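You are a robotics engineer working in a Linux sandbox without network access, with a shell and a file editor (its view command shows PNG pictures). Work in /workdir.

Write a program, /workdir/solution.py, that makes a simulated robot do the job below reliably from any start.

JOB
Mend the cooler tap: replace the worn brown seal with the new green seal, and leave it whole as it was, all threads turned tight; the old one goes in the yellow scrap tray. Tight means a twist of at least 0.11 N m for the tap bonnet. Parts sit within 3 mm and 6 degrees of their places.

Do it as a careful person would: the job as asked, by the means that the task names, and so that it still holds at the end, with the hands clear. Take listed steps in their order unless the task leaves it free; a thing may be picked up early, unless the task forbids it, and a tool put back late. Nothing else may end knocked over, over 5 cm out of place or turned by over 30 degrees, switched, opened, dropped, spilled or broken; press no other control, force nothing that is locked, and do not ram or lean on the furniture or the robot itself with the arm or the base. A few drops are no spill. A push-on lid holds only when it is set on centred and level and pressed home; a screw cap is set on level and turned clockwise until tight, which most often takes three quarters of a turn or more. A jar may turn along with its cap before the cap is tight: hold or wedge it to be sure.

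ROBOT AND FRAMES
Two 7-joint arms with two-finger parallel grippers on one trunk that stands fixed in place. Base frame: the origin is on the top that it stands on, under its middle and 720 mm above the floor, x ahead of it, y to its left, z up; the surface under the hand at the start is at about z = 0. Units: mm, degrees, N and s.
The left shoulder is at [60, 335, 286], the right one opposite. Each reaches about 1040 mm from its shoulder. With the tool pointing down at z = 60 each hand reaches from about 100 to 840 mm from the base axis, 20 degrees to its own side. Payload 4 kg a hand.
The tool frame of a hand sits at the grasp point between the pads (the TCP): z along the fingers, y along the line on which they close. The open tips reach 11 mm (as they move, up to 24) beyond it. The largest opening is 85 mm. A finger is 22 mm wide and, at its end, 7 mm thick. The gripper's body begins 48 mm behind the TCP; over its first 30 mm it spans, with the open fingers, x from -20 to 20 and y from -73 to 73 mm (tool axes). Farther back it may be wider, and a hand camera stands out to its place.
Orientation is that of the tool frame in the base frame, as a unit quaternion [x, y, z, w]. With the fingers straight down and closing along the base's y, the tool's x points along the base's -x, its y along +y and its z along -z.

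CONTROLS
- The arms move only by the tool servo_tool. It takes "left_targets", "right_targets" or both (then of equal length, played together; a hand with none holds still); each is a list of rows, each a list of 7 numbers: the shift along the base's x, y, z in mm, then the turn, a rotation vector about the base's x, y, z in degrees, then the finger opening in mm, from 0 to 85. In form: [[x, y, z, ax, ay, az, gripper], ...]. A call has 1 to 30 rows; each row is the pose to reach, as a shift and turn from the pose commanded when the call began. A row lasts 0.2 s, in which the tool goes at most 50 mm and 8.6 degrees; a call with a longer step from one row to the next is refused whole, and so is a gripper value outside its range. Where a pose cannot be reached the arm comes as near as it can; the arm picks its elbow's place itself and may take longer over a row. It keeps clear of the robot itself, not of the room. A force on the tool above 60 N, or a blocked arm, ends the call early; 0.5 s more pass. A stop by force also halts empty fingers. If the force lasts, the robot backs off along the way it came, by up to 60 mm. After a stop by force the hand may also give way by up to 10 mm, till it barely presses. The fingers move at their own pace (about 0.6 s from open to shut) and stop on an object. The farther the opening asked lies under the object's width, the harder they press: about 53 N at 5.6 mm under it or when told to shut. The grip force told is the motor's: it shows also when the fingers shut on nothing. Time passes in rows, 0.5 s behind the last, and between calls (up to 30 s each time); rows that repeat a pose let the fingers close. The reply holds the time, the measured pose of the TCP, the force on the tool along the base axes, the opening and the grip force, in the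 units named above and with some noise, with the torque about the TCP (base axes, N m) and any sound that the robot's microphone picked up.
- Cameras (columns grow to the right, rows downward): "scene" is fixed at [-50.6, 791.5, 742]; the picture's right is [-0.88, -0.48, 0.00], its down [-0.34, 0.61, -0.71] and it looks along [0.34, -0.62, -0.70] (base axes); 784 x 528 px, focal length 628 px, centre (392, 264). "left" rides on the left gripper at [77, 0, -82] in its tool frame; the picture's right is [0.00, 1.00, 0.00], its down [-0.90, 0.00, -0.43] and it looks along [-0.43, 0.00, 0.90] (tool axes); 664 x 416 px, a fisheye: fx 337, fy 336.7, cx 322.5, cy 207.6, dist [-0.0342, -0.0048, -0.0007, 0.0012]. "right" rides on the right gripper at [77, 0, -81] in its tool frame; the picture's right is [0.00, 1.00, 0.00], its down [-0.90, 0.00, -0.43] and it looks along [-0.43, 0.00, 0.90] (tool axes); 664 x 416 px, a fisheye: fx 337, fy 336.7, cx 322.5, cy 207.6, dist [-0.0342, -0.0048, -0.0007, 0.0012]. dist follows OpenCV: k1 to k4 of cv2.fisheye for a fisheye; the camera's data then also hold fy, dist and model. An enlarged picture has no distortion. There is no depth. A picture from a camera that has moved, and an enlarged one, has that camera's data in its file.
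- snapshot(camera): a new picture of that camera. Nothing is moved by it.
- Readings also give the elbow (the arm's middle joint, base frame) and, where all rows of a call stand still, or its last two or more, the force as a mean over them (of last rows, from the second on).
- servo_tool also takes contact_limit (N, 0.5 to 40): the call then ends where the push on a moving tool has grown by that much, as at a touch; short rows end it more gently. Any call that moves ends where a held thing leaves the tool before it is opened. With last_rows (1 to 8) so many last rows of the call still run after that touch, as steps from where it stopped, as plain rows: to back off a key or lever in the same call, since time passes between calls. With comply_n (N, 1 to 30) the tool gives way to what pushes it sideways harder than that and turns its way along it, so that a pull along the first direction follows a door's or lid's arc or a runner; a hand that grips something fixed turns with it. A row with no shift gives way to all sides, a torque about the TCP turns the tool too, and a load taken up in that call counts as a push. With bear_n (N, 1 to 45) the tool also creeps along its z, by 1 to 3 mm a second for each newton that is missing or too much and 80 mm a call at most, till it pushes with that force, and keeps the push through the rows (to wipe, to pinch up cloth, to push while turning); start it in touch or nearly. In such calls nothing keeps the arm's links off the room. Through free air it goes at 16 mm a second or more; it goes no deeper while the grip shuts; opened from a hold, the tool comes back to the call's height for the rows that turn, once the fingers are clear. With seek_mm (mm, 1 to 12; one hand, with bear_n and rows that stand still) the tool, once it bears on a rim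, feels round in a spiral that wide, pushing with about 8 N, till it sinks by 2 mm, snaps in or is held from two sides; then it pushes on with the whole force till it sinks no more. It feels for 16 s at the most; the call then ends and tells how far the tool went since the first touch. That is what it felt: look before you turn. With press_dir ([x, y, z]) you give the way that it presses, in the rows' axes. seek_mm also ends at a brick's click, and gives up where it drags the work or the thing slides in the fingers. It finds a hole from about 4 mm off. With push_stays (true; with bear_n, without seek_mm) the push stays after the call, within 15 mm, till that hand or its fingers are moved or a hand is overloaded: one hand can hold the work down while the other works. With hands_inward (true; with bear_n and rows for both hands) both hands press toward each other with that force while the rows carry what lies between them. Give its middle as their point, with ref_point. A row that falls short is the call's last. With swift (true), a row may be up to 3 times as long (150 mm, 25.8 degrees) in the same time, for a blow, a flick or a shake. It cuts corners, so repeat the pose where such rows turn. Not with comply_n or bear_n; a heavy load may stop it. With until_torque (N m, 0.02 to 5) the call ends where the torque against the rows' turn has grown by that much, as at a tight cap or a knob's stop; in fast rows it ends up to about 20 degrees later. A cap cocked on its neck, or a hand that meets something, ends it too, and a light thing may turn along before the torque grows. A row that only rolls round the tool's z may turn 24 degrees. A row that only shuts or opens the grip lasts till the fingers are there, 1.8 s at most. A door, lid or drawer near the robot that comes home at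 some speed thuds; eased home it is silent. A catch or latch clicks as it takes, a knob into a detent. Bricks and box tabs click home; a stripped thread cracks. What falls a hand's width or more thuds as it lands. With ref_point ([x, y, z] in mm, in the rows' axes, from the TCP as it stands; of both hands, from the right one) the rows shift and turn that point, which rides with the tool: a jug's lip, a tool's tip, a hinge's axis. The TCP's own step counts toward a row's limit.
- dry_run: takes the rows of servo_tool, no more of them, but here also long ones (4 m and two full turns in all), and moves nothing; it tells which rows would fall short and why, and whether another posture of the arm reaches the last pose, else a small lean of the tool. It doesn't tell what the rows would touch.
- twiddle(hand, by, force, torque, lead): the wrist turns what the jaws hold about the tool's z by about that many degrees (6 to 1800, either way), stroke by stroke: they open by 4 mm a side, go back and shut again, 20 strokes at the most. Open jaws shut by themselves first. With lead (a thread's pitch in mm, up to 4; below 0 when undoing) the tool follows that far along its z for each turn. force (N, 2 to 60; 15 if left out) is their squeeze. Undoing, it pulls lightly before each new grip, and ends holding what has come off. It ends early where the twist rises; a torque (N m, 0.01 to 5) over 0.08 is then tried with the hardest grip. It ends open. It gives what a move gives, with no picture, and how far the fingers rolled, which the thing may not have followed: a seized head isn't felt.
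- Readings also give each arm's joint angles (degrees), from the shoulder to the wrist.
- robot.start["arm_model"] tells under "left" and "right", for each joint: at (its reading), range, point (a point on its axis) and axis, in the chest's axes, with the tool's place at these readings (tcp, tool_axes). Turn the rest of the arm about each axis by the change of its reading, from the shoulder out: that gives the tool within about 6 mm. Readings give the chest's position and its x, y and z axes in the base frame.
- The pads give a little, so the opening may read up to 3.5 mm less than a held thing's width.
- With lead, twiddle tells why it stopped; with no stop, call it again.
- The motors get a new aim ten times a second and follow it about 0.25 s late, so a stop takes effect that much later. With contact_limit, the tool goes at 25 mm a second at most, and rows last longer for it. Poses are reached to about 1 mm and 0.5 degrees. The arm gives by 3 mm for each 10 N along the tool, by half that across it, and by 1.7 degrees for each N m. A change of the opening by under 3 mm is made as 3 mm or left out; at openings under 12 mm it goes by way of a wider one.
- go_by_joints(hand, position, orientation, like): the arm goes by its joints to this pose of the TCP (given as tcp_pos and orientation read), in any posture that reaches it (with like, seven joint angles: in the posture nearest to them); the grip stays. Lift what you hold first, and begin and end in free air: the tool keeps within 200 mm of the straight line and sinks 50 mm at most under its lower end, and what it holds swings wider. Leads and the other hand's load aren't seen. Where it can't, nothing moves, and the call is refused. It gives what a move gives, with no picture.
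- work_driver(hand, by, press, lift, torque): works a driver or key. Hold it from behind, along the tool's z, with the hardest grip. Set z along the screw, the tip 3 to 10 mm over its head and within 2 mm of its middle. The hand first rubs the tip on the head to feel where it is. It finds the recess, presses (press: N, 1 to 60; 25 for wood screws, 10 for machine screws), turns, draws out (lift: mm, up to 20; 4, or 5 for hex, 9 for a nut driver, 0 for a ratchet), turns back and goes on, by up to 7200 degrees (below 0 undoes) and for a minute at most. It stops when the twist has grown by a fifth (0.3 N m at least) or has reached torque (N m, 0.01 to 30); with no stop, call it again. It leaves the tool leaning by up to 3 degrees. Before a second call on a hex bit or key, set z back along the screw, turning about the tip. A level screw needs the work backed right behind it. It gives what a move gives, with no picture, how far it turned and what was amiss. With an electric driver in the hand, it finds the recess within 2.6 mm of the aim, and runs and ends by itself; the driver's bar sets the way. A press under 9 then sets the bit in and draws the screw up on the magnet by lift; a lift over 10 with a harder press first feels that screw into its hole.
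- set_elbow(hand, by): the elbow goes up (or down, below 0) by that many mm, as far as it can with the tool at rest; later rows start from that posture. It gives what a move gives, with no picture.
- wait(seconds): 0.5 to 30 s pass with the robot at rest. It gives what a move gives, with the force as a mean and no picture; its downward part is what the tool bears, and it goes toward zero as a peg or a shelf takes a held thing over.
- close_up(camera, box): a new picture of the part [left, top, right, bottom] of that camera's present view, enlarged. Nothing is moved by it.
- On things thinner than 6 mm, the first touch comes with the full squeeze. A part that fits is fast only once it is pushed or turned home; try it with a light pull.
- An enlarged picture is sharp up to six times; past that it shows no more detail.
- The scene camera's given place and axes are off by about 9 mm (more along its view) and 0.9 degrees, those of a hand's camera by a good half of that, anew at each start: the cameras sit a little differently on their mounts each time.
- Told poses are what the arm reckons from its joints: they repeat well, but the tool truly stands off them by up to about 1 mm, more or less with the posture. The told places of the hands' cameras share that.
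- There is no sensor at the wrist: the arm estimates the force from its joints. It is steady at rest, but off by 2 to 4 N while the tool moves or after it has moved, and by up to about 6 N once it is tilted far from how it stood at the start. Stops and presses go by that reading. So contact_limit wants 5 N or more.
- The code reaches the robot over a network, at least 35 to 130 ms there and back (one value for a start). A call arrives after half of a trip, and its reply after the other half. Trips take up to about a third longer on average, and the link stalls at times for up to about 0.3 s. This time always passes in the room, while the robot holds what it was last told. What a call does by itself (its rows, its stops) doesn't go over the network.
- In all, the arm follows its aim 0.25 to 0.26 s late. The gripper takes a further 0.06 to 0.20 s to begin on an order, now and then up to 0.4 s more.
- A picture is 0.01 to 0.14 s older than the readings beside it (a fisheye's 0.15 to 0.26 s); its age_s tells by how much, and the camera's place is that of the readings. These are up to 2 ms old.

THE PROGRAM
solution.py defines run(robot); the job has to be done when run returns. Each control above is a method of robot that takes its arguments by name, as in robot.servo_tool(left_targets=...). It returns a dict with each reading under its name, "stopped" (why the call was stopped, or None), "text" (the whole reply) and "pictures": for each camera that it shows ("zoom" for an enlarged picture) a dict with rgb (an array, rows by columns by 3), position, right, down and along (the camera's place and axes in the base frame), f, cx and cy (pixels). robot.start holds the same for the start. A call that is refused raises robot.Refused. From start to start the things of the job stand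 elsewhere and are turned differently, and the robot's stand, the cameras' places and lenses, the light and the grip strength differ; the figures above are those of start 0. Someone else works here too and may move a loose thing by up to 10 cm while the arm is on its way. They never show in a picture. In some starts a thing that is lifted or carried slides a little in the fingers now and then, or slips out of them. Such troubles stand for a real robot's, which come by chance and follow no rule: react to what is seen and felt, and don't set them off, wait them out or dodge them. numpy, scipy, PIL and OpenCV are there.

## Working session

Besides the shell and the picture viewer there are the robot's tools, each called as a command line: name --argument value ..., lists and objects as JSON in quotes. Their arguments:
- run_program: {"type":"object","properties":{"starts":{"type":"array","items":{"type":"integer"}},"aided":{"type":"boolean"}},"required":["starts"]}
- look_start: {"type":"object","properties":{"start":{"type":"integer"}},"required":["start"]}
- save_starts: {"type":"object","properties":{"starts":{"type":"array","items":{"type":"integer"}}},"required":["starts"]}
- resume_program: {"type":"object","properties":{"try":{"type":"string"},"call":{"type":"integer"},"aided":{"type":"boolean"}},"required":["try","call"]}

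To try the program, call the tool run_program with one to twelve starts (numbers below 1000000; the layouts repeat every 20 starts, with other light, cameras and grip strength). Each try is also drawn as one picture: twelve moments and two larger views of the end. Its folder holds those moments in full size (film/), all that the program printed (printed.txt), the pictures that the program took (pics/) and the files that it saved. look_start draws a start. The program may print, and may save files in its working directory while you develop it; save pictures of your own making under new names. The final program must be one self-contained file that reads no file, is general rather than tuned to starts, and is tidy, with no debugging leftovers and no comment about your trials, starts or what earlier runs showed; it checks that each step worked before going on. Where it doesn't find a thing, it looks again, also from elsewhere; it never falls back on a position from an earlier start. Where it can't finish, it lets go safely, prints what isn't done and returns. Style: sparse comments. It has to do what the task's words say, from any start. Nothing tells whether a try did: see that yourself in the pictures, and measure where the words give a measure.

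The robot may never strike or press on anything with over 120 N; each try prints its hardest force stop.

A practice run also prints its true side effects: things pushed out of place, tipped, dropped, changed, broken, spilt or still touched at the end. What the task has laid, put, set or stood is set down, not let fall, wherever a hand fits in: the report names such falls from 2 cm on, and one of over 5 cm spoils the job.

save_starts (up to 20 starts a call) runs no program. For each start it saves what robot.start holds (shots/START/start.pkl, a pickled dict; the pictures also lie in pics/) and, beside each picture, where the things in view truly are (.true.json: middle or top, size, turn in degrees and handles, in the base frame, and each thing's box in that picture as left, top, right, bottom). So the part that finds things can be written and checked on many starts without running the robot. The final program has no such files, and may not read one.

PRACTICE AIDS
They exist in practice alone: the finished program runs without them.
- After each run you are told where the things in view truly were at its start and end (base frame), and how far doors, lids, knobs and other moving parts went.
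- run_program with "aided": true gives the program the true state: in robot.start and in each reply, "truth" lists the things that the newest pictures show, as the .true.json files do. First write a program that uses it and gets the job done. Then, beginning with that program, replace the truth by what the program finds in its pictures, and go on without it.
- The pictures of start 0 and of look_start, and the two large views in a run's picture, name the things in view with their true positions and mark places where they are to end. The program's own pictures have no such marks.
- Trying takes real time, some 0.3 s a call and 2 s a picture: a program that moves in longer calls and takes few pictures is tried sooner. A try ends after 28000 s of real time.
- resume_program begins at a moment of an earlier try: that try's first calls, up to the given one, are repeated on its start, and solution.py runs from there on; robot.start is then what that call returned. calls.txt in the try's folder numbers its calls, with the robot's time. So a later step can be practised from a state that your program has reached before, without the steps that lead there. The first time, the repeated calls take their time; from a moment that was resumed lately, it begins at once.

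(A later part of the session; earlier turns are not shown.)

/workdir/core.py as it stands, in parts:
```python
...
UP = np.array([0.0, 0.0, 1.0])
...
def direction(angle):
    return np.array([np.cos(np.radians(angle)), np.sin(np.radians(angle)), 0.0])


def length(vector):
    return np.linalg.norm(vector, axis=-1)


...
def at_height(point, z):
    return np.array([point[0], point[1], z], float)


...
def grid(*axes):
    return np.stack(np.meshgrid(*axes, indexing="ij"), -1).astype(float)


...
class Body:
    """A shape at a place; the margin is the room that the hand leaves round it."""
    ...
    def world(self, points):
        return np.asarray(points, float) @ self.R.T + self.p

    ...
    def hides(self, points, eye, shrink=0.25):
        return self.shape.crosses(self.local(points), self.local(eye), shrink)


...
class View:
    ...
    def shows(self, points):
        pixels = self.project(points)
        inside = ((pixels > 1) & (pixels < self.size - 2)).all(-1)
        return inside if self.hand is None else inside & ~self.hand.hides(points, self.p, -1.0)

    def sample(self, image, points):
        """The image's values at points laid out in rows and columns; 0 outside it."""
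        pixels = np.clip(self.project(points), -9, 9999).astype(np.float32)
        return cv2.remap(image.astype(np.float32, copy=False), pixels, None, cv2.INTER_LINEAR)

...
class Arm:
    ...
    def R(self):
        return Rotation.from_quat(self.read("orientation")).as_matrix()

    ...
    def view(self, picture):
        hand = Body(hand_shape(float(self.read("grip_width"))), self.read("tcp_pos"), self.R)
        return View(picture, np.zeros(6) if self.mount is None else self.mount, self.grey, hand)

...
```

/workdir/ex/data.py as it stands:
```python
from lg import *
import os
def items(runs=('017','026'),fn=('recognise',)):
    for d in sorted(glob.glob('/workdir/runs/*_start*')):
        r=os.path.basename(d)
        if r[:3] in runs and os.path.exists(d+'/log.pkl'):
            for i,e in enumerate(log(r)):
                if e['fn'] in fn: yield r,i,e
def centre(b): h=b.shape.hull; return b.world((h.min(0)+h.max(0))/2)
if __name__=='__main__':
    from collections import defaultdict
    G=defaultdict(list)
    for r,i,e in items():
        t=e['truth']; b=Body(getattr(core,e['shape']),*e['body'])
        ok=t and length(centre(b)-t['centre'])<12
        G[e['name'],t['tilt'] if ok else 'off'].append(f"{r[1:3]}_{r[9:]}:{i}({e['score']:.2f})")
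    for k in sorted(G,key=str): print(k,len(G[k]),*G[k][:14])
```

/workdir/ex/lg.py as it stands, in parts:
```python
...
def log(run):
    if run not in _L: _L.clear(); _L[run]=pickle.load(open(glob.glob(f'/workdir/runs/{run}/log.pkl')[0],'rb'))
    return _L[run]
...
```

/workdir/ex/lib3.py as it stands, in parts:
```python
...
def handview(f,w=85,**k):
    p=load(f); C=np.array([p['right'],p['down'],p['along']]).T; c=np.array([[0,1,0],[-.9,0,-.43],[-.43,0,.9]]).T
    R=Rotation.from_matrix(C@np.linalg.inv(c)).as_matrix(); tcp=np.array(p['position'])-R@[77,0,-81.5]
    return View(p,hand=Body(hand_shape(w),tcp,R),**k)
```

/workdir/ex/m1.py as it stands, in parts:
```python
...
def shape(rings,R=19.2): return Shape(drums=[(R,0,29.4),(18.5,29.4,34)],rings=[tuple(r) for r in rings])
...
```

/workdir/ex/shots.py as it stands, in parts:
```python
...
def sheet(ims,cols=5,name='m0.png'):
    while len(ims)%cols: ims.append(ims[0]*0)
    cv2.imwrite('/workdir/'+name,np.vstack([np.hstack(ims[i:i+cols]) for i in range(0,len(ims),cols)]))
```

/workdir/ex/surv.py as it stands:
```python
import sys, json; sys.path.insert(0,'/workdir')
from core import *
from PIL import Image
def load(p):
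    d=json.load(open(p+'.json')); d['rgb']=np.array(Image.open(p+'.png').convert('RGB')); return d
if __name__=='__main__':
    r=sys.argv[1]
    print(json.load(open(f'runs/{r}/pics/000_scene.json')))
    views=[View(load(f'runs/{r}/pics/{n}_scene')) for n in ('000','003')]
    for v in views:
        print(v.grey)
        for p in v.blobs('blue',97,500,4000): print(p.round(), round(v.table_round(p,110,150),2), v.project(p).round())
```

View /workdir/m0.png

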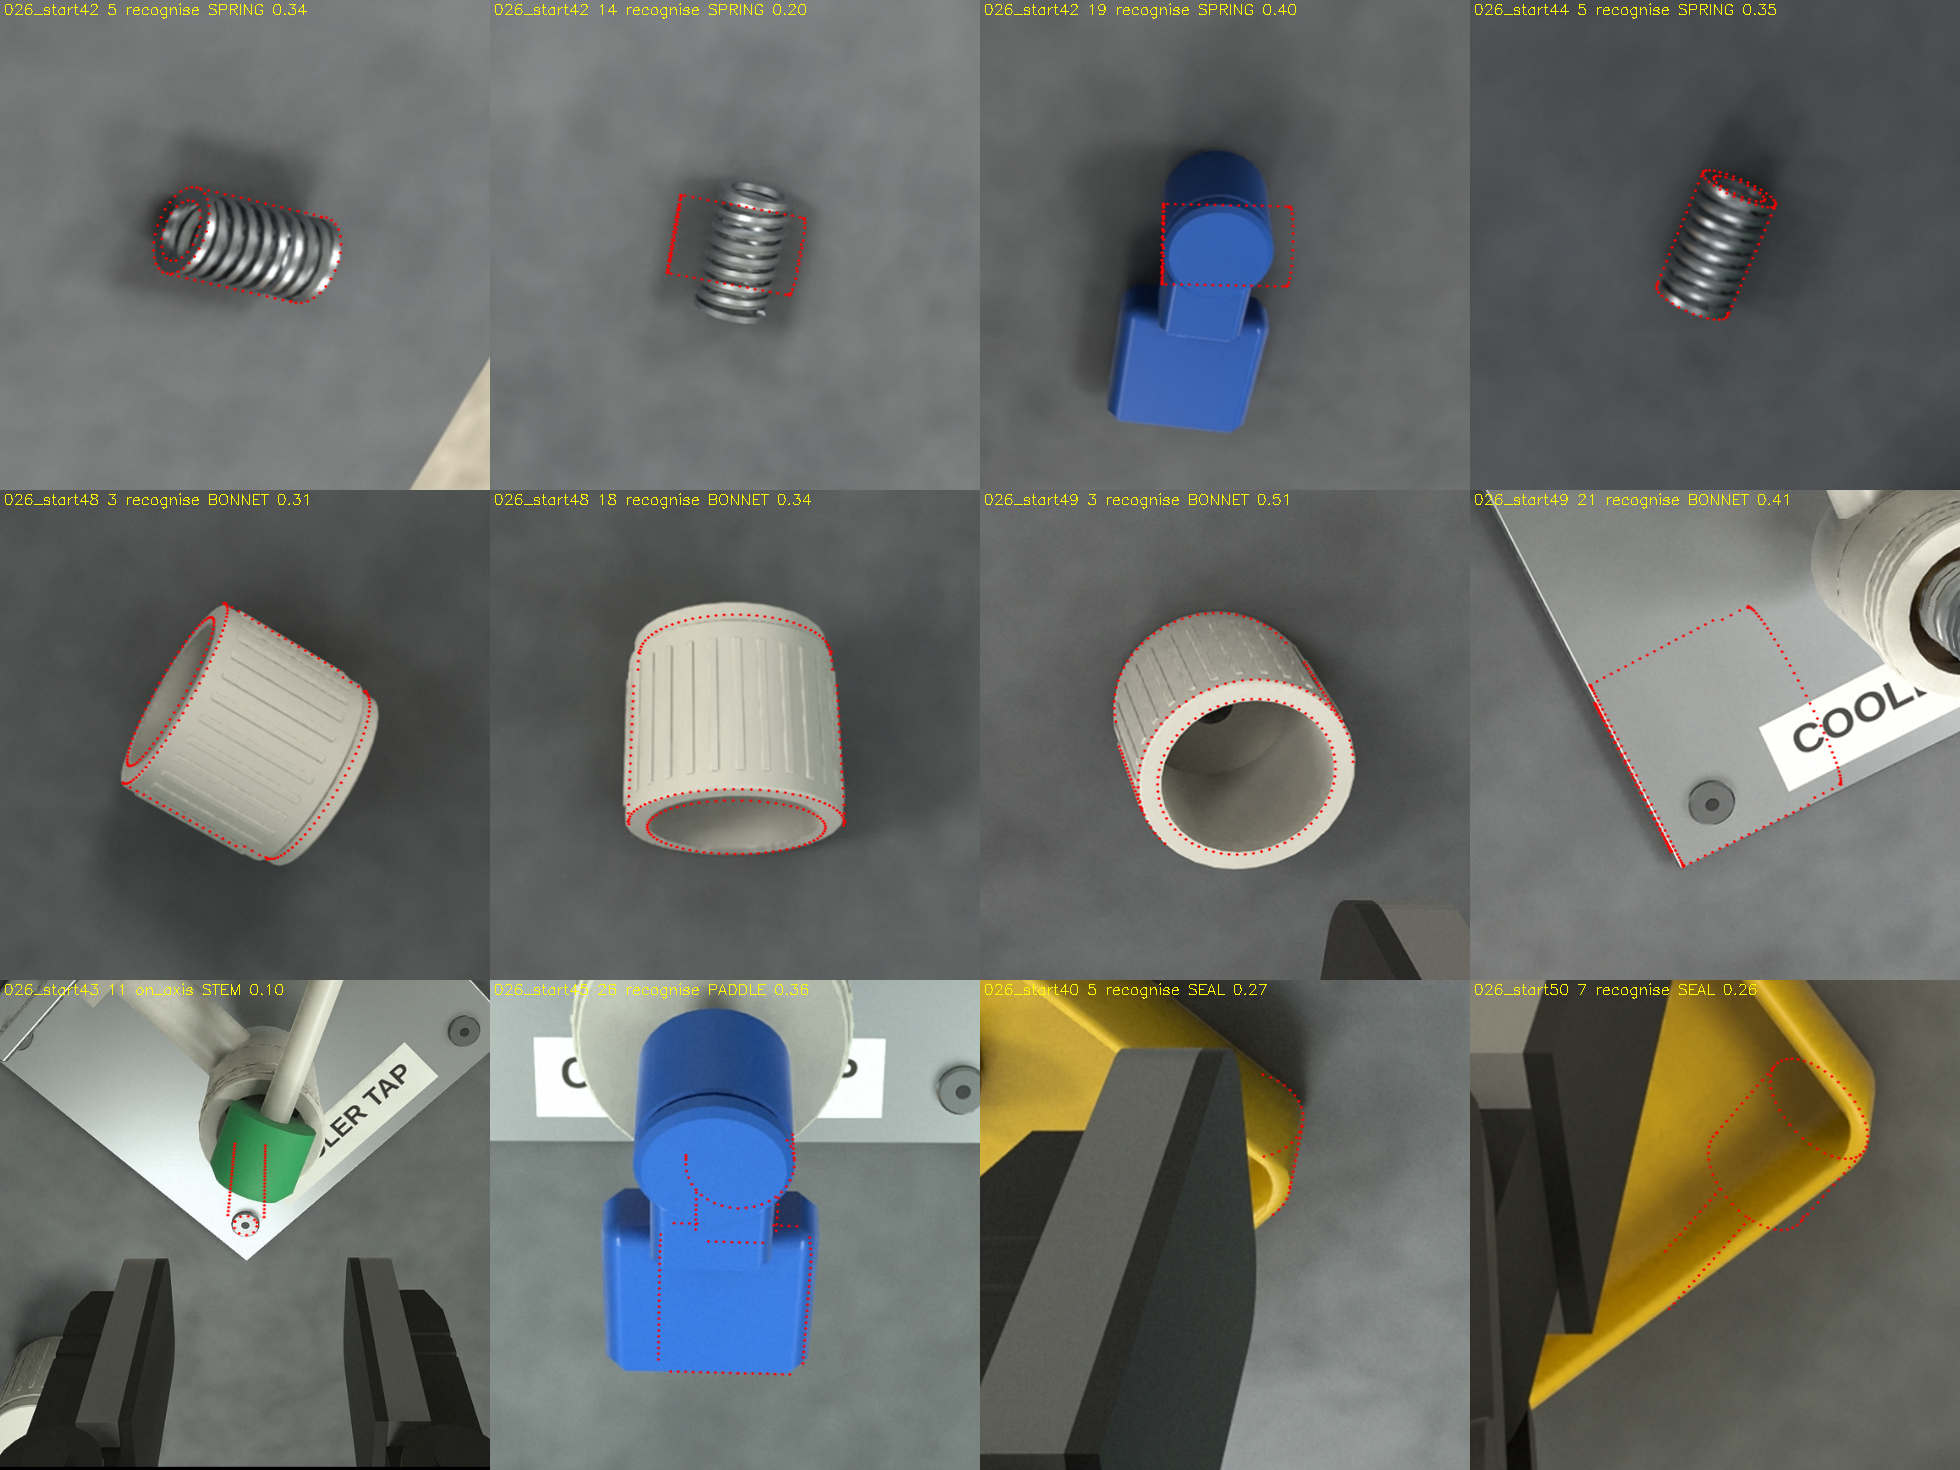

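```bash
cd /workdir && python3 ex/data.py && grep -c "slipped\|not in the fingers" runs/014_*/printed.txt runs/017_*/printed.txt runs/018_*/printed.txt runs/027_*/printed.txt | grep -v ":0"; ls runs/026_start42 runs/026_start42/pics | head -30; cat ex/lib3.py
```

```text
('blue tap paddle', 'off') 25 26_45:26(0.36) 26_45:27(0.17) 26_45:28(0.35) 26_45:29(0.23) 26_45:30(0.36) 26_45:31(0.34) 26_45:32(0.22) 26_45:33(0.31) 26_45:34(0.20) 26_45:36(0.36) 26_45:37(0.26) 26_45:38(0.33) 26_45:39(0.34) 26_45:40(0.39)
('blue tap paddle', 0) 37 17_1:21(0.67) 17_1:22(0.67) 17_11:17(0.67) 17_11:18(0.66) 17_12:17(0.68) 17_12:18(0.65) 17_13:17(0.68) 17_13:18(0.67) 17_13:20(0.68) 17_13:21(0.69) 17_13:22(0.67) 17_14:24(0.69) 17_14:25(0.67) 17_15:17(0.66)
('blue tap paddle', 169) 5 17_15:19(0.67) 17_15:20(0.65) 17_15:21(0.64) 17_15:22(0.63) 17_15:23(0.63)
('blue tap paddle', 90) 10 17_14:2(0.68) 17_14:20(0.72) 17_14:21(0.74) 17_14:22(0.67) 17_14:23(0.71) 17_15:24(0.66) 17_15:25(0.62) 17_15:26(0.53) 17_15:27(0.66) 17_15:28(0.69)
('new green seal', 'off') 100 26_43:12(0.16) 26_43:13(0.17) 26_43:14(0.10) 26_43:15(0.19) 26_43:16(0.18) 26_43:17(0.41) 26_43:18(0.23) 26_43:20(0.18) 26_43:21(0.24) 26_43:22(0.23) 26_43:23(0.22) 26_43:24(0.18) 26_43:25(0.24) 26_43:26(0.30)
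('new green seal', 0) 68 17_1:12(0.59) 17_1:13(0.56) 17_11:8(0.58) 17_11:9(0.56) 17_12:8(0.59) 17_12:9(0.56) 17_13:8(0.59) 17_13:9(0.57) 17_14:9(0.58) 17_14:10(0.53) 17_14:11(0.60) 17_14:12(0.57) 17_15:8(0.59) 17_15:9(0.55)
('new green seal', 90) 25 26_46:33(0.51) 26_46:34(0.55) 26_46:35(0.53) 26_46:36(0.50) 26_46:37(0.51) 26_46:38(0.57) 26_46:39(0.58) 26_47:18(0.47) 26_47:19(0.50) 26_47:20(0.45) 26_47:21(0.46) 26_47:22(0.54) 26_47:23(0.56) 26_47:27(0.44)
('tap bonnet', 'off') 58 17_9:17(0.02) 17_9:18(0.10) 17_9:19(0.11) 26_49:5(0.02) 26_49:6(0.02) 26_49:9(0.01) 26_49:12(0.28) 26_49:15(0.03) 26_49:16(0.15) 26_49:17(0.01) 26_49:20(0.22) 26_49:21(0.41) 26_49:35(0.28) 26_49:36(0.22)
('tap bonnet', 0) 39 17_1:18(0.51) 17_1:19(0.49) 17_11:14(0.56) 17_11:15(0.50) 17_12:14(0.57) 17_12:15(0.50) 17_13:14(0.58) 17_13:15(0.48) 17_14:17(0.54) 17_14:18(0.45) 17_15:14(0.56) 17_15:15(0.46) 17_16:17(0.56) 17_16:18(0.52)
('tap bonnet', 180) 18 26_49:3(0.51) 26_49:4(0.51) 26_49:7(0.50) 26_49:8(0.50) 26_49:10(0.50) 26_49:11(0.51) 26_49:13(0.50) 26_49:14(0.50) 26_49:18(0.45) 26_49:19(0.45) 26_49:47(0.56) 26_49:48(0.55) 26_49:49(0.51) 26_49:50(0.52)
('tap bonnet', 90) 33 26_44:3(0.45) 26_48:3(0.31) 26_48:17(0.41) 26_48:18(0.34) 26_48:19(0.42) 26_48:20(0.35) 26_48:21(0.41) 26_48:22(0.43) 26_48:23(0.46) 26_48:24(0.33) 26_48:25(0.44) 26_48:26(0.44) 26_48:27(0.37) 26_48:28(0.43)
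('tap spring', 'off') 25 17_7:16(0.02) 26_42:15(0.01) 26_42:17(0.00) 26_42:18(0.32) 26_42:19(0.40) 26_42:20(0.40) 26_42:21(0.43) 26_46:4(0.08) 26_46:5(0.12) 26_46:6(0.24) 26_46:7(0.23) 26_46:8(0.15) 26_46:9(0.15) 26_46:10(0.00)
('tap spring', 0) 38 17_1:15(0.58) 17_1:16(0.63) 17_11:11(0.52) 17_11:12(0.58) 17_12:11(0.53) 17_12:12(0.57) 17_13:11(0.53) 17_13:12(0.58) 17_14:14(0.64) 17_14:15(0.64) 17_15:11(0.62) 17_15:12(0.59) 17_16:11(0.52) 17_16:12(0.55)
('tap spring', 90) 5 26_42:5(0.34) 26_42:13(0.28) 26_42:14(0.20) 26_42:16(0.21) 26_44:5(0.35)
('worn brown seal', 'off') 3 26_40:5(0.27) 26_49:26(0.54) 26_50:7(0.26)
('worn brown seal', 0) 25 17_1:7(0.55) 17_1:8(0.54) 17_1:11(0.58) 17_11:7(0.58) 17_12:7(0.60) 17_13:7(0.59) 17_14:8(0.55) 17_15:7(0.54) 17_16:7(0.60) 17_17:7(0.57) 17_19:7(0.56) 17_2:7(0.59) 17_7:7(0.55) 17_7:8(0.55)
runs/014_start15/printed.txt:1
runs/014_start8/printed.txt:1
runs/017_start13/printed.txt:1
runs/017_start14/printed.txt:1
runs/017_start15/printed.txt:2
runs/017_start16/printed.txt:1
runs/018_start20/printed.txt:1
runs/018_start23/printed.txt:1
runs/027_start205/printed.txt:1
runs/026_start42:
calls.txt
film
film.png
log.pkl
pics
printed.txt
solution.py
trace.txt

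runs/026_start42/pics:
000_left.json
000_left.png
000_right.json
000_right.png
000_scene.json
000_scene.png
003_scene.json
003_scene.png
012_right.json
012_right.png
017_right.json
017_right.png
021_right.json
021_right.png
026_right.json
026_right.png
031_right.json
031_right.png
035_right.json
import sys,json,glob,time; sys.path.insert(0,'/workdir')
import core
from core import *
from surv import load
np.set_printoptions(suppress=True,precision=2,linewidth=200)
def handview(f,w=85,**k):
    p=load(f); C=np.array([p['right'],p['down'],p['along']]).T; c=np.array([[0,1,0],[-.9,0,-.43],[-.43,0,.9]]).T
    R=Rotation.from_matrix(C@np.linalg.inv(c)).as_matrix(); tcp=np.array(p['position'])-R@[77,0,-81.5]
    return View(p,hand=Body(hand_shape(w),tcp,R),**k)
```

```bash
cd /workdir/ex && cat > k1.py <<'E'
from data import *
def corepts(b,shape):
    r,z0,z1=shape.drums[0]
    return b.world([(r-2)*direction(a)+z*UP for a in range(0,360,45) for z in np.linspace(z0+2,z1-2,3)])[None]
rows=[]
for r,i,e in items():
    t=e['truth']; b=Body(getattr(core,e['shape']),*e['body'])
    if not(t and length(centre(b)-t['centre'])<12) or e['name']!='worn brown seal': continue
    v=view(e); P=corepts(b,b.shape); h,s,val=[v.sample(x,P)[0] for x in v.hsv]
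    # tray pixels
    G=grid(np.arange(-40,41,4),np.arange(-40,41,4),[4])[:,:,0]+at_height(b.p,0); ok=v.shows(G)&~b.hides(G,v.p,-3)
    H,S,V=[v.sample(x,G)[ok] for x in v.hsv]; y=S>0.5
    q=lambda x,d=2:np.round(np.percentile(x,[10,50,90]),d).tolist() if len(x) else None
    print(r,i,'seal h',q(h,0),'s',q(s),'v',q(val),'| tray h',q(H[y],0),'s',q(S[y]),'v',q(V[y]))
E
python3 k1.py | sed 's/\([0-9]\.[0-9][0-9]\)[0-9]*/\1/g'
```

```text
017_start1 7 seal h [31.0, 33.0, 38.0] s [0.41, 0.5, 0.52] v [0.54, 1.11, 1.27] | tray h None s None v None
017_start1 8 seal h [31.0, 32.0, 37.0] s [0.46, 0.5, 0.55] v [0.41, 0.94, 1.09] | tray h None s None v None
017_start1 11 seal h [31.0, 32.0, 38.0] s [0.52, 0.53, 0.64] v [0.77, 1.03, 1.24] | tray h [41.0, 42.0, 44.0] s [0.76, 0.79, 0.84] v [0.97, 1.67, 1.88]
017_start11 7 seal h [31.0, 33.0, 40.0] s [0.43, 0.51, 0.62] v [0.78, 1.07, 1.49] | tray h [41.0, 43.0, 44.0] s [0.74, 0.79, 0.81] v [0.93, 1.69, 1.83]
017_start12 7 seal h [32.0, 33.0, 40.0] s [0.43, 0.51, 0.61] v [0.81, 1.12, 1.45] | tray h [41.0, 44.0, 45.0] s [0.73, 0.78, 0.81] v [0.98, 1.71, 1.84]
017_start13 7 seal h [32.0, 32.0, 39.0] s [0.44, 0.52, 0.64] v [0.75, 1.07, 1.36] | tray h [41.0, 43.0, 44.0] s [0.72, 0.78, 0.8] v [0.91, 1.59, 1.72]
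017_start14 8 seal h [31.0, 32.0, 38.0] s [0.45, 0.5, 0.63] v [0.76, 1.08, 1.4] | tray h [41.0, 42.0, 43.0] s [0.65, 0.72, 0.77] v [1.09, 1.68, 1.84]
017_start15 7 seal h [31.0, 31.0, 37.0] s [0.46, 0.5, 0.63] v [0.6, 0.85, 1.08] | tray h [40.0, 42.0, 43.0] s [0.67, 0.73, 0.77] v [0.77, 1.3, 1.44]
017_start16 7 seal h [32.0, 33.0, 41.0] s [0.43, 0.52, 0.68] v [0.79, 1.1, 1.49] | tray h [42.0, 44.0, 45.0] s [0.76, 0.81, 0.83] v [0.93, 1.68, 1.82]
017_start17 7 seal h [32.0, 33.0, 38.0] s [0.48, 0.51, 0.64] v [0.76, 1.06, 1.24] | tray h [41.0, 42.0, 43.0] s [0.67, 0.74, 0.8] v [1.03, 1.69, 1.86]
017_start19 7 seal h [31.0, 32.0, 38.0] s [0.46, 0.51, 0.63] v [0.79, 1.08, 1.4] | tray h [40.0, 42.0, 43.0] s [0.68, 0.74, 0.78] v [0.99, 1.66, 1.86]
017_start2 7 seal h [32.0, 33.0, 40.0] s [0.43, 0.51, 0.58] v [0.92, 1.21, 1.56] | tray h [41.0, 43.0, 44.0] s [0.72, 0.79, 0.8] v [1.03, 1.82, 1.96]
017_start7 7 seal h [31.0, 32.0, 40.0] s [0.37, 0.49, 0.51] v [0.53, 1.21, 1.44] | tray h None s None v None
017_start7 8 seal h [32.0, 32.0, 38.0] s [0.38, 0.49, 0.51] v [0.46, 1.1, 1.3] | tray h None s None v None
017_start7 11 seal h [32.0, 33.0, 38.0] s [0.48, 0.51, 0.71] v [0.81, 1.16, 1.3] | tray h [41.0, 43.0, 44.0] s [0.72, 0.79, 0.82] v [1.01, 1.89, 2.03]
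017_start9 7 seal h [31.0, 33.0, 38.0] s [0.45, 0.51, 0.61] v [0.88, 1.22, 1.33] | tray h [41.0, 42.0, 44.0] s [0.66, 0.73, 0.77] v [1.11, 1.82, 2.05]
026_start41 8 seal h [32.0, 33.0, 38.0] s [0.5, 0.52, 0.68] v [0.85, 1.16, 1.35] | tray h [41.0, 42.0, 43.0] s [0.67, 0.75, 0.8] v [1.1, 1.88, 2.13]
026_start42 9 seal h [32.0, 33.0, 39.0] s [0.45, 0.52, 0.69] v [0.69, 1.02, 1.32] | tray h [41.0, 43.0, 44.0] s [0.72, 0.78, 0.81] v [0.89, 1.58, 1.73]
026_start43 8 seal h [32.0, 33.0, 40.0] s [0.43, 0.52, 0.67] v [0.87, 1.24, 1.67] | tray h [41.0, 43.0, 44.0] s [0.73, 0.79, 0.81] v [1.06, 1.91, 2.06]
026_start45 8 seal h [31.0, 32.0, 37.0] s [0.45, 0.5, 0.6] v [0.72, 0.95, 1.29] | tray h [41.0, 42.0, 43.0] s [0.68, 0.74, 0.78] v [0.86, 1.47, 1.63]
026_start46 23 seal h [31.0, 32.0, 38.0] s [0.45, 0.51, 0.62] v [0.81, 1.09, 1.48] | tray h [41.0, 42.0, 43.0] s [0.68, 0.74, 0.78] v [1.0, 1.67, 1.85]
026_start47 7 seal h [32.0, 33.0, 38.0] s [0.38, 0.52, 0.53] v [0.55, 1.03, 1.28] | tray h None s None v None
026_start47 8 seal h [31.0, 33.0, 38.0] s [0.39, 0.5, 0.53] v [0.47, 1.0, 1.24] | tray h None s None v None
026_start47 11 seal h [32.0, 32.0, 37.0] s [0.49, 0.51, 0.65] v [0.92, 1.28, 1.39] | tray h [41.0, 43.0, 44.0] s [0.74, 0.78, 0.81] v [1.11, 2.05, 2.23]
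026_start48 8 seal h [31.0, 32.0, 37.0] s [0.45, 0.52, 0.6] v [0.92, 1.18, 1.68] | tray h [40.0, 42.0, 43.0] s [0.71, 0.76, 0.79] v [1.04, 1.8, 1.97]
```

```bash
cd /workdir && for s in 34 40 44 50; do grep -E "PROVOKED|MOVED|END" runs/026_start$s/printed.txt | cut -c1-220; done; ls runs/026_start40/pics/*.png | tail -32 | tr '\n' ' '
```

```text
[  184 #103] servo_tool {} right [420.4, -38.3, 48.3] F [-1.0, -2.7, 1.2] Tz 0.06 w 61.7 [ 34  41  -8 102   9  37  89] PROVOKED: the held thing left the tool  
[  245 #150] servo_tool {} right [257.8, 78.8, 75.4] F [-1.4, -1.9, 0.7] Tz -0.02 w 28.8 [ 68  36   5 103  -4  41  -1] PROVOKED: the held thing left the tool  
[  326 #213] END real 469 | blue tap paddle [324.0, -54.0, 10.0] tilt 0 yaw -46.0 tap bonnet [410.0, -31.0, 17.0] tilt 0 yaw -19.0 tap spring [119.0, 161.0, 12.0] tilt 0 yaw -110.0 worn brown seal [258.0, 82.0, 35.0] til
[  242 #145] servo_tool {} right [257.7, 78.3, 190.0] F [1.2, 0.3, 1.3] Tz 0.07 w 28.8 [ 85  28  31  96 -16  60  11] PROVOKED: the held thing left the tool thud 
[  322 #209] END real 450 | blue tap paddle [403.0, 32.0, 10.0] tilt 0 yaw -121.0 tap bonnet [139.0, 160.0, 17.0] tilt 0 yaw 25.0 tap spring [341.0, -59.0, 12.0] tilt 0 yaw -99.0 worn brown seal [260.0, 79.0, 35.0] tilt 
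[  183 #104] servo_tool {} right [399.7, 20.5, 149.8] F [1.3, 1.0, 0.1] Tz -0.08 w 61.6 [46 33  1 92  0 55 90] PROVOKED: the held thing left the tool thud 
[  219 #132] servo_tool {} right [380.4, -40.0, 51.7] F [0.5, 1.1, -0.6] Tz -0.04 w 37.2 [ 55  38  18 109 -19  36  21] PROVOKED: the held thing left the tool  
[  257 #164] servo_tool {} right [256.7, 78.7, 150.6] F [-0.3, 0.6, 0.6] Tz -0.07 w 28.8 [ 76  30  17  99 -11  53   6] PROVOKED: the held thing left the tool  
[  347 #228] END real 478 | blue tap paddle [119.0, 156.0, 10.0] tilt 0 yaw -76.0 tap bonnet [507.0, -63.0, 20.0] tilt 90 yaw 52.0 tap spring [364.0, -32.0, 7.0] tilt 90 yaw -68.0 worn brown seal [257.0, 80.0, 35.0] tilt
[   95 #59] servo_tool {} left [219.5, 120.3, 45.0] F [0.9, -0.7, 0.4] Tz 0.14 w 42.9 [ 52  27   0 140   1  13 -68] PROVOKED: the held thing left the tool  
[  255 #158] servo_tool {} left [183.2, -132.1, 149.6] F [-0.3, -2.0, 0.3] Tz -0.01 w 28.9 [70 32 -7 93  5 55 -4] PROVOKED: the held thing left the tool thud 
[  332 #217] END real 470 | blue tap paddle [212.0, 119.0, 10.0] tilt 0 yaw -56.0 tap bonnet [281.0, -340.0, 17.0] tilt 0 yaw -7.0 tap spring [300.0, -41.0, 12.0] tilt 0 yaw -86.0 worn brown seal [183.0, -132.0, 35.0] ti
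runs/026_start40/pics/021_right.png runs/026_start40/pics/026_right.png runs/026_start40/pics/031_right.png runs/026_start40/pics/035_right.png runs/026_start40/pics/040_right.png runs/026_start40/pics/041_zoom.png runs/026_start40/pics/050_right.png runs/026_start40/pics/051_zoom.png runs/026_start40/pics/066_right.png runs/026_start40/pics/079_right.png runs/026_start40/pics/080_zoom.png runs/026_start40/pics/125_right.png runs/026_start40/pics/138_right.png runs/026_start40/pics/139_zoom.png runs/026_start40/pics/150_right.png runs/026_start40/pics/162_right.png runs/026_start40/pics/163_zoom.png runs/026_start40/pics/176_scene.png runs/026_start40/pics/180_right.png runs/026_start40/pics/184_right.png runs/026_start40/pics/185_zoom.png runs/026_start40/pics/189_right.png runs/026_start40/pics/195_right.png runs/026_start40/pics/199_right.png runs/026_start40/pics/203_right.png runs/026_start40/pics/208_right.png runs/026_start40/pics/212_right.png runs/026_start40/pics/216_right.png runs/026_start40/pics/221_right.png runs/026_start40/pics/227_right.png runs/026_start40/pics/233_right.png runs/026_start40/pics/238_right.png 
```

```bash
cd /workdir/ex && cat > k2.py <<'E'
from data import *
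from lib3 import handview
def steel(v,thr=0.07):
    hue,sat,val=v.hsv
    scale=v.focal[0]*abs(v.R[2,2])/v.p[2]   # px per mm
    level=cv2.GaussianBlur(np.log(v.rgb.mean(2)),(0,0),max(0.25*scale,0.6))
    slope=np.hypot(*np.gradient(level))*scale
    busy=cv2.GaussianBlur((slope>thr).astype(np.float32),(0,0),2.5*scale)
    return busy,cv2.GaussianBlur(sat,(0,0),scale),scale
ims=[]
def show(v,txt):
    busy,sat,scale=steel(v)
    im=(v.rgb-3).astype(np.uint8)[...,::-1].copy()
    m=((busy>0.65)&(sat<0.15)).astype(np.uint8)
    cv2.drawContours(im,cv2.findContours(m,cv2.RETR_LIST,cv2.CHAIN_APPROX_NONE)[0],-1,(0,0,255),1)
    im=cv2.resize(im,(640,int(640*im.shape[0]/im.shape[1])))[:420]; im=np.pad(im,((0,420-len(im)),(0,0),(0,0)))
    cv2.putText(im,f'{txt} {scale:.1f}',(3,14),0,.5,(0,255,255),1); ims.append(im)
for r,i in [('026_start42',5),('026_start42',14),('026_start42',19),('026_start44',5),('017_start1',15),('026_start46',6)]:
    show(view(log(r)[i]),f'{r} {i}')
for r,k in [('026_start42',(-12,-9,-5)),('026_start46',(10,12,16))]:
    fs=sorted(glob.glob(f'/workdir/runs/{r}/pics/*_right.png')+glob.glob(f'/workdir/runs/{r}/pics/*_left.png'))
    for j in k: show(handview(fs[j],37),fs[j][-25:])
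sheet(ims,3,'../m0.png')
E
python3 k2.py
```

```text
Traceback (most recent call last):
  File "/workdir/ex/k2.py", line 22, in <module>
    for j in k: show(handview(fs[j],37),fs[j][-25:])
                     ~~~~~~~~^^^^^^^^^^
  File "/workdir/ex/lib3.py", line 7, in handview
    p=load(f); C=np.array([p['right'],p['down'],p['along']]).T; c=np.array([[0,1,0],[-.9,0,-.43],[-.43,0,.9]]).T
  File "/workdir/ex/surv.py", line 5, in load
    d=json.load(open(p+'.json')); d['rgb']=np.array(Image.open(p+'.png').convert('RGB')); return d
                ~~~~^^^^^^^^^^^
FileNotFoundError: [Errno 2] No such file or directory: '/workdir/runs/026_start42/pics/281_right.png.json'
```

View /workdir/m0.png

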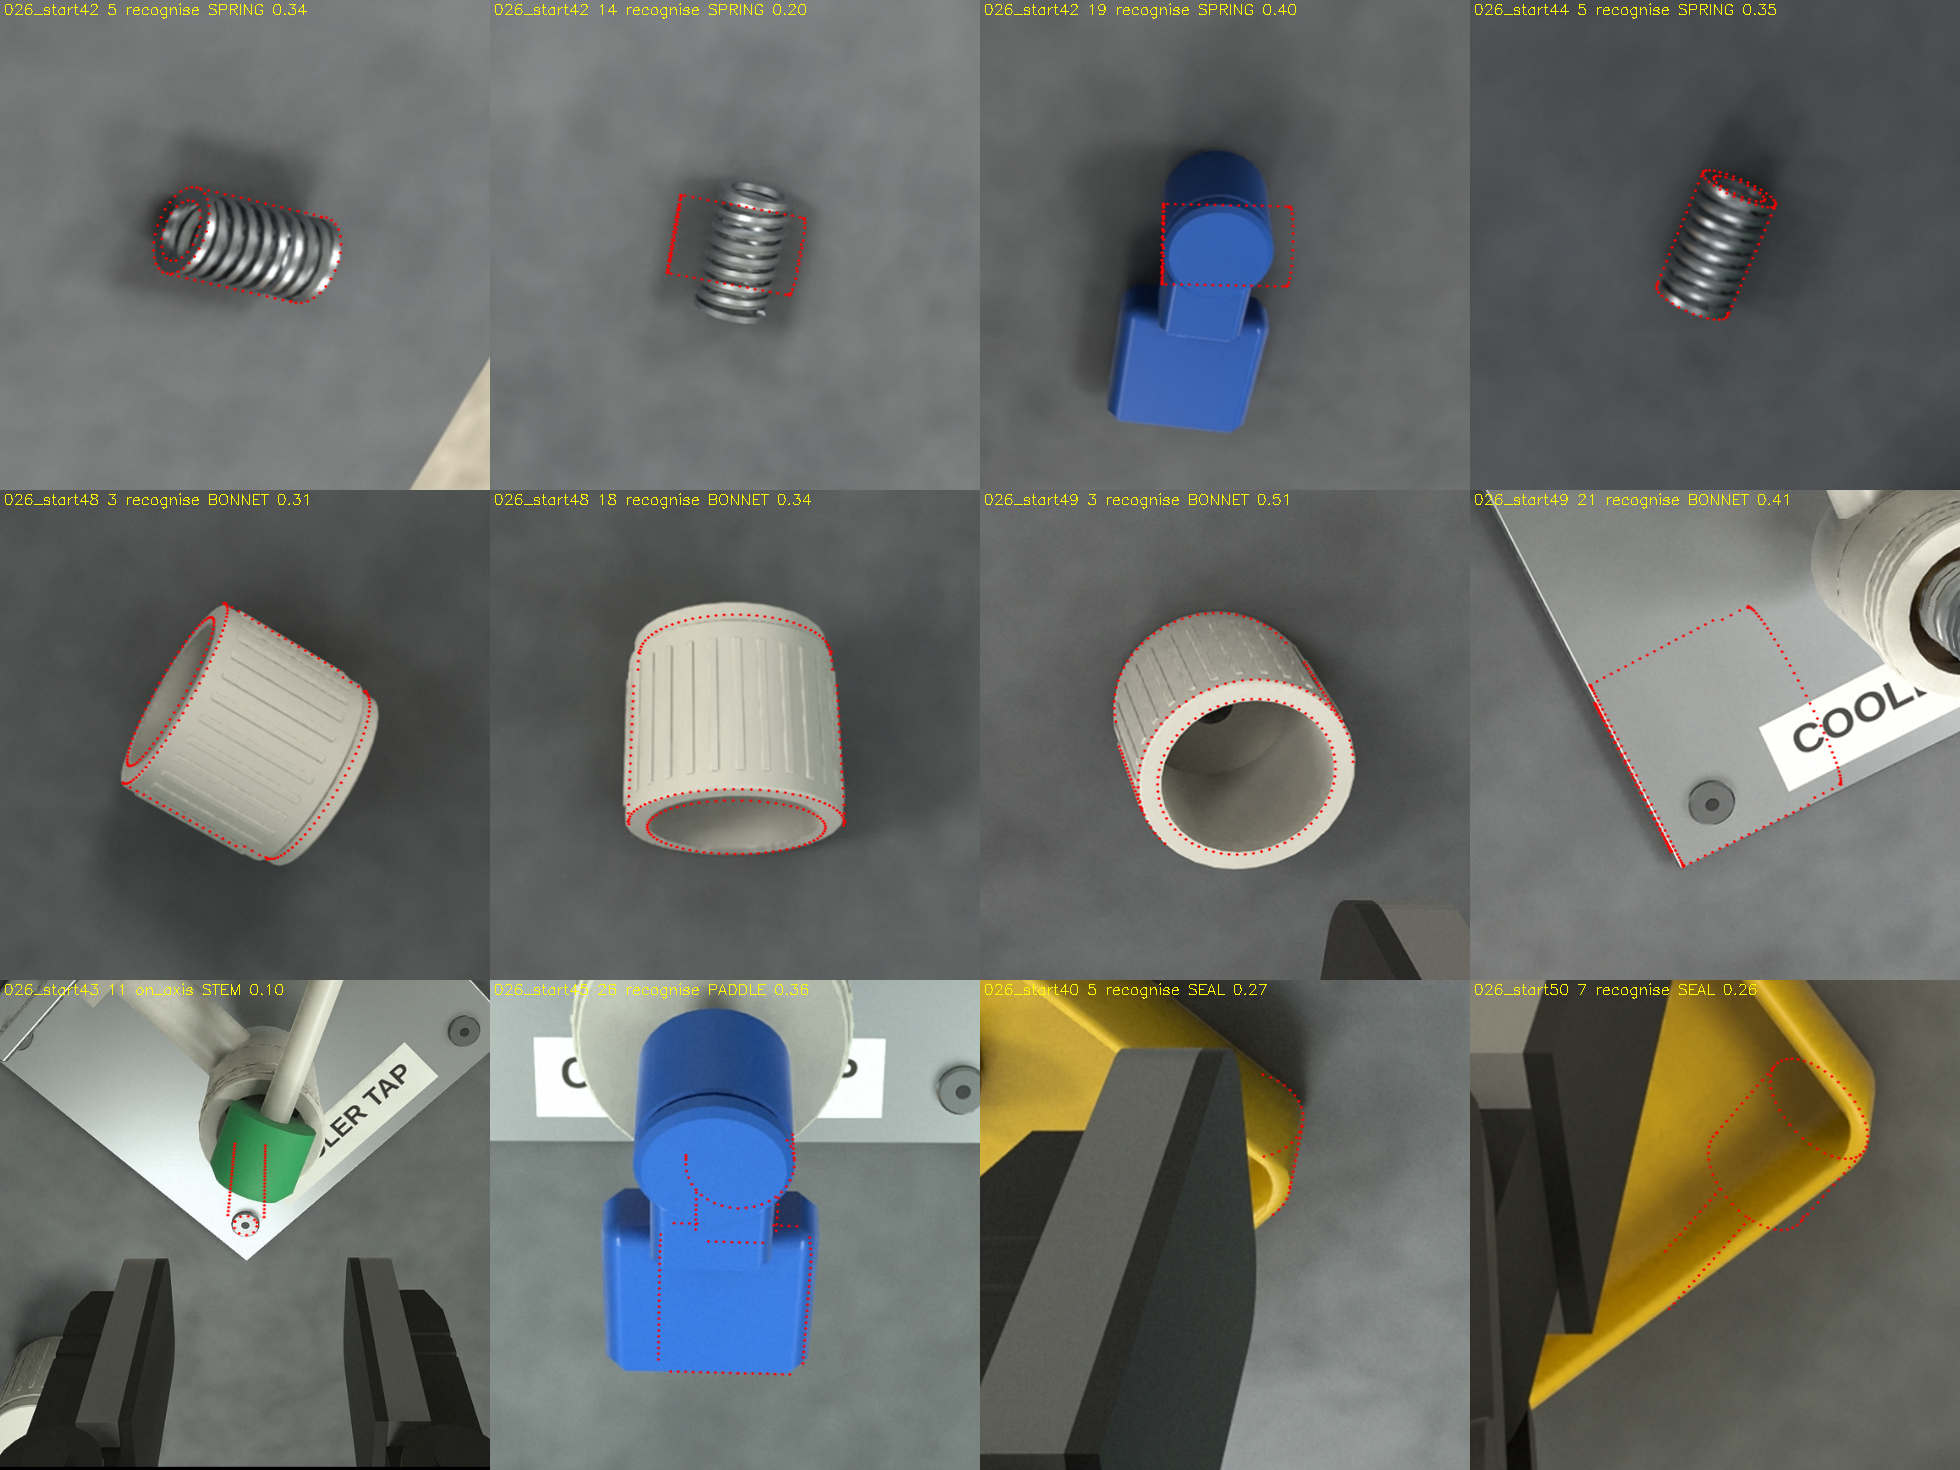

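```bash
cd /workdir/ex && sed -i 's/handview(fs\[j\],37)/handview(fs[j][:-4],37)/' k2.py && python3 k2.py && python3 -c "
import cv2; im=cv2.imread('../m0.png'); cv2.imwrite('../m0.png',cv2.resize(im,None,fx=.8,fy=.8,interpolation=cv2.INTER_AREA))"
```

```text
(no output)
```

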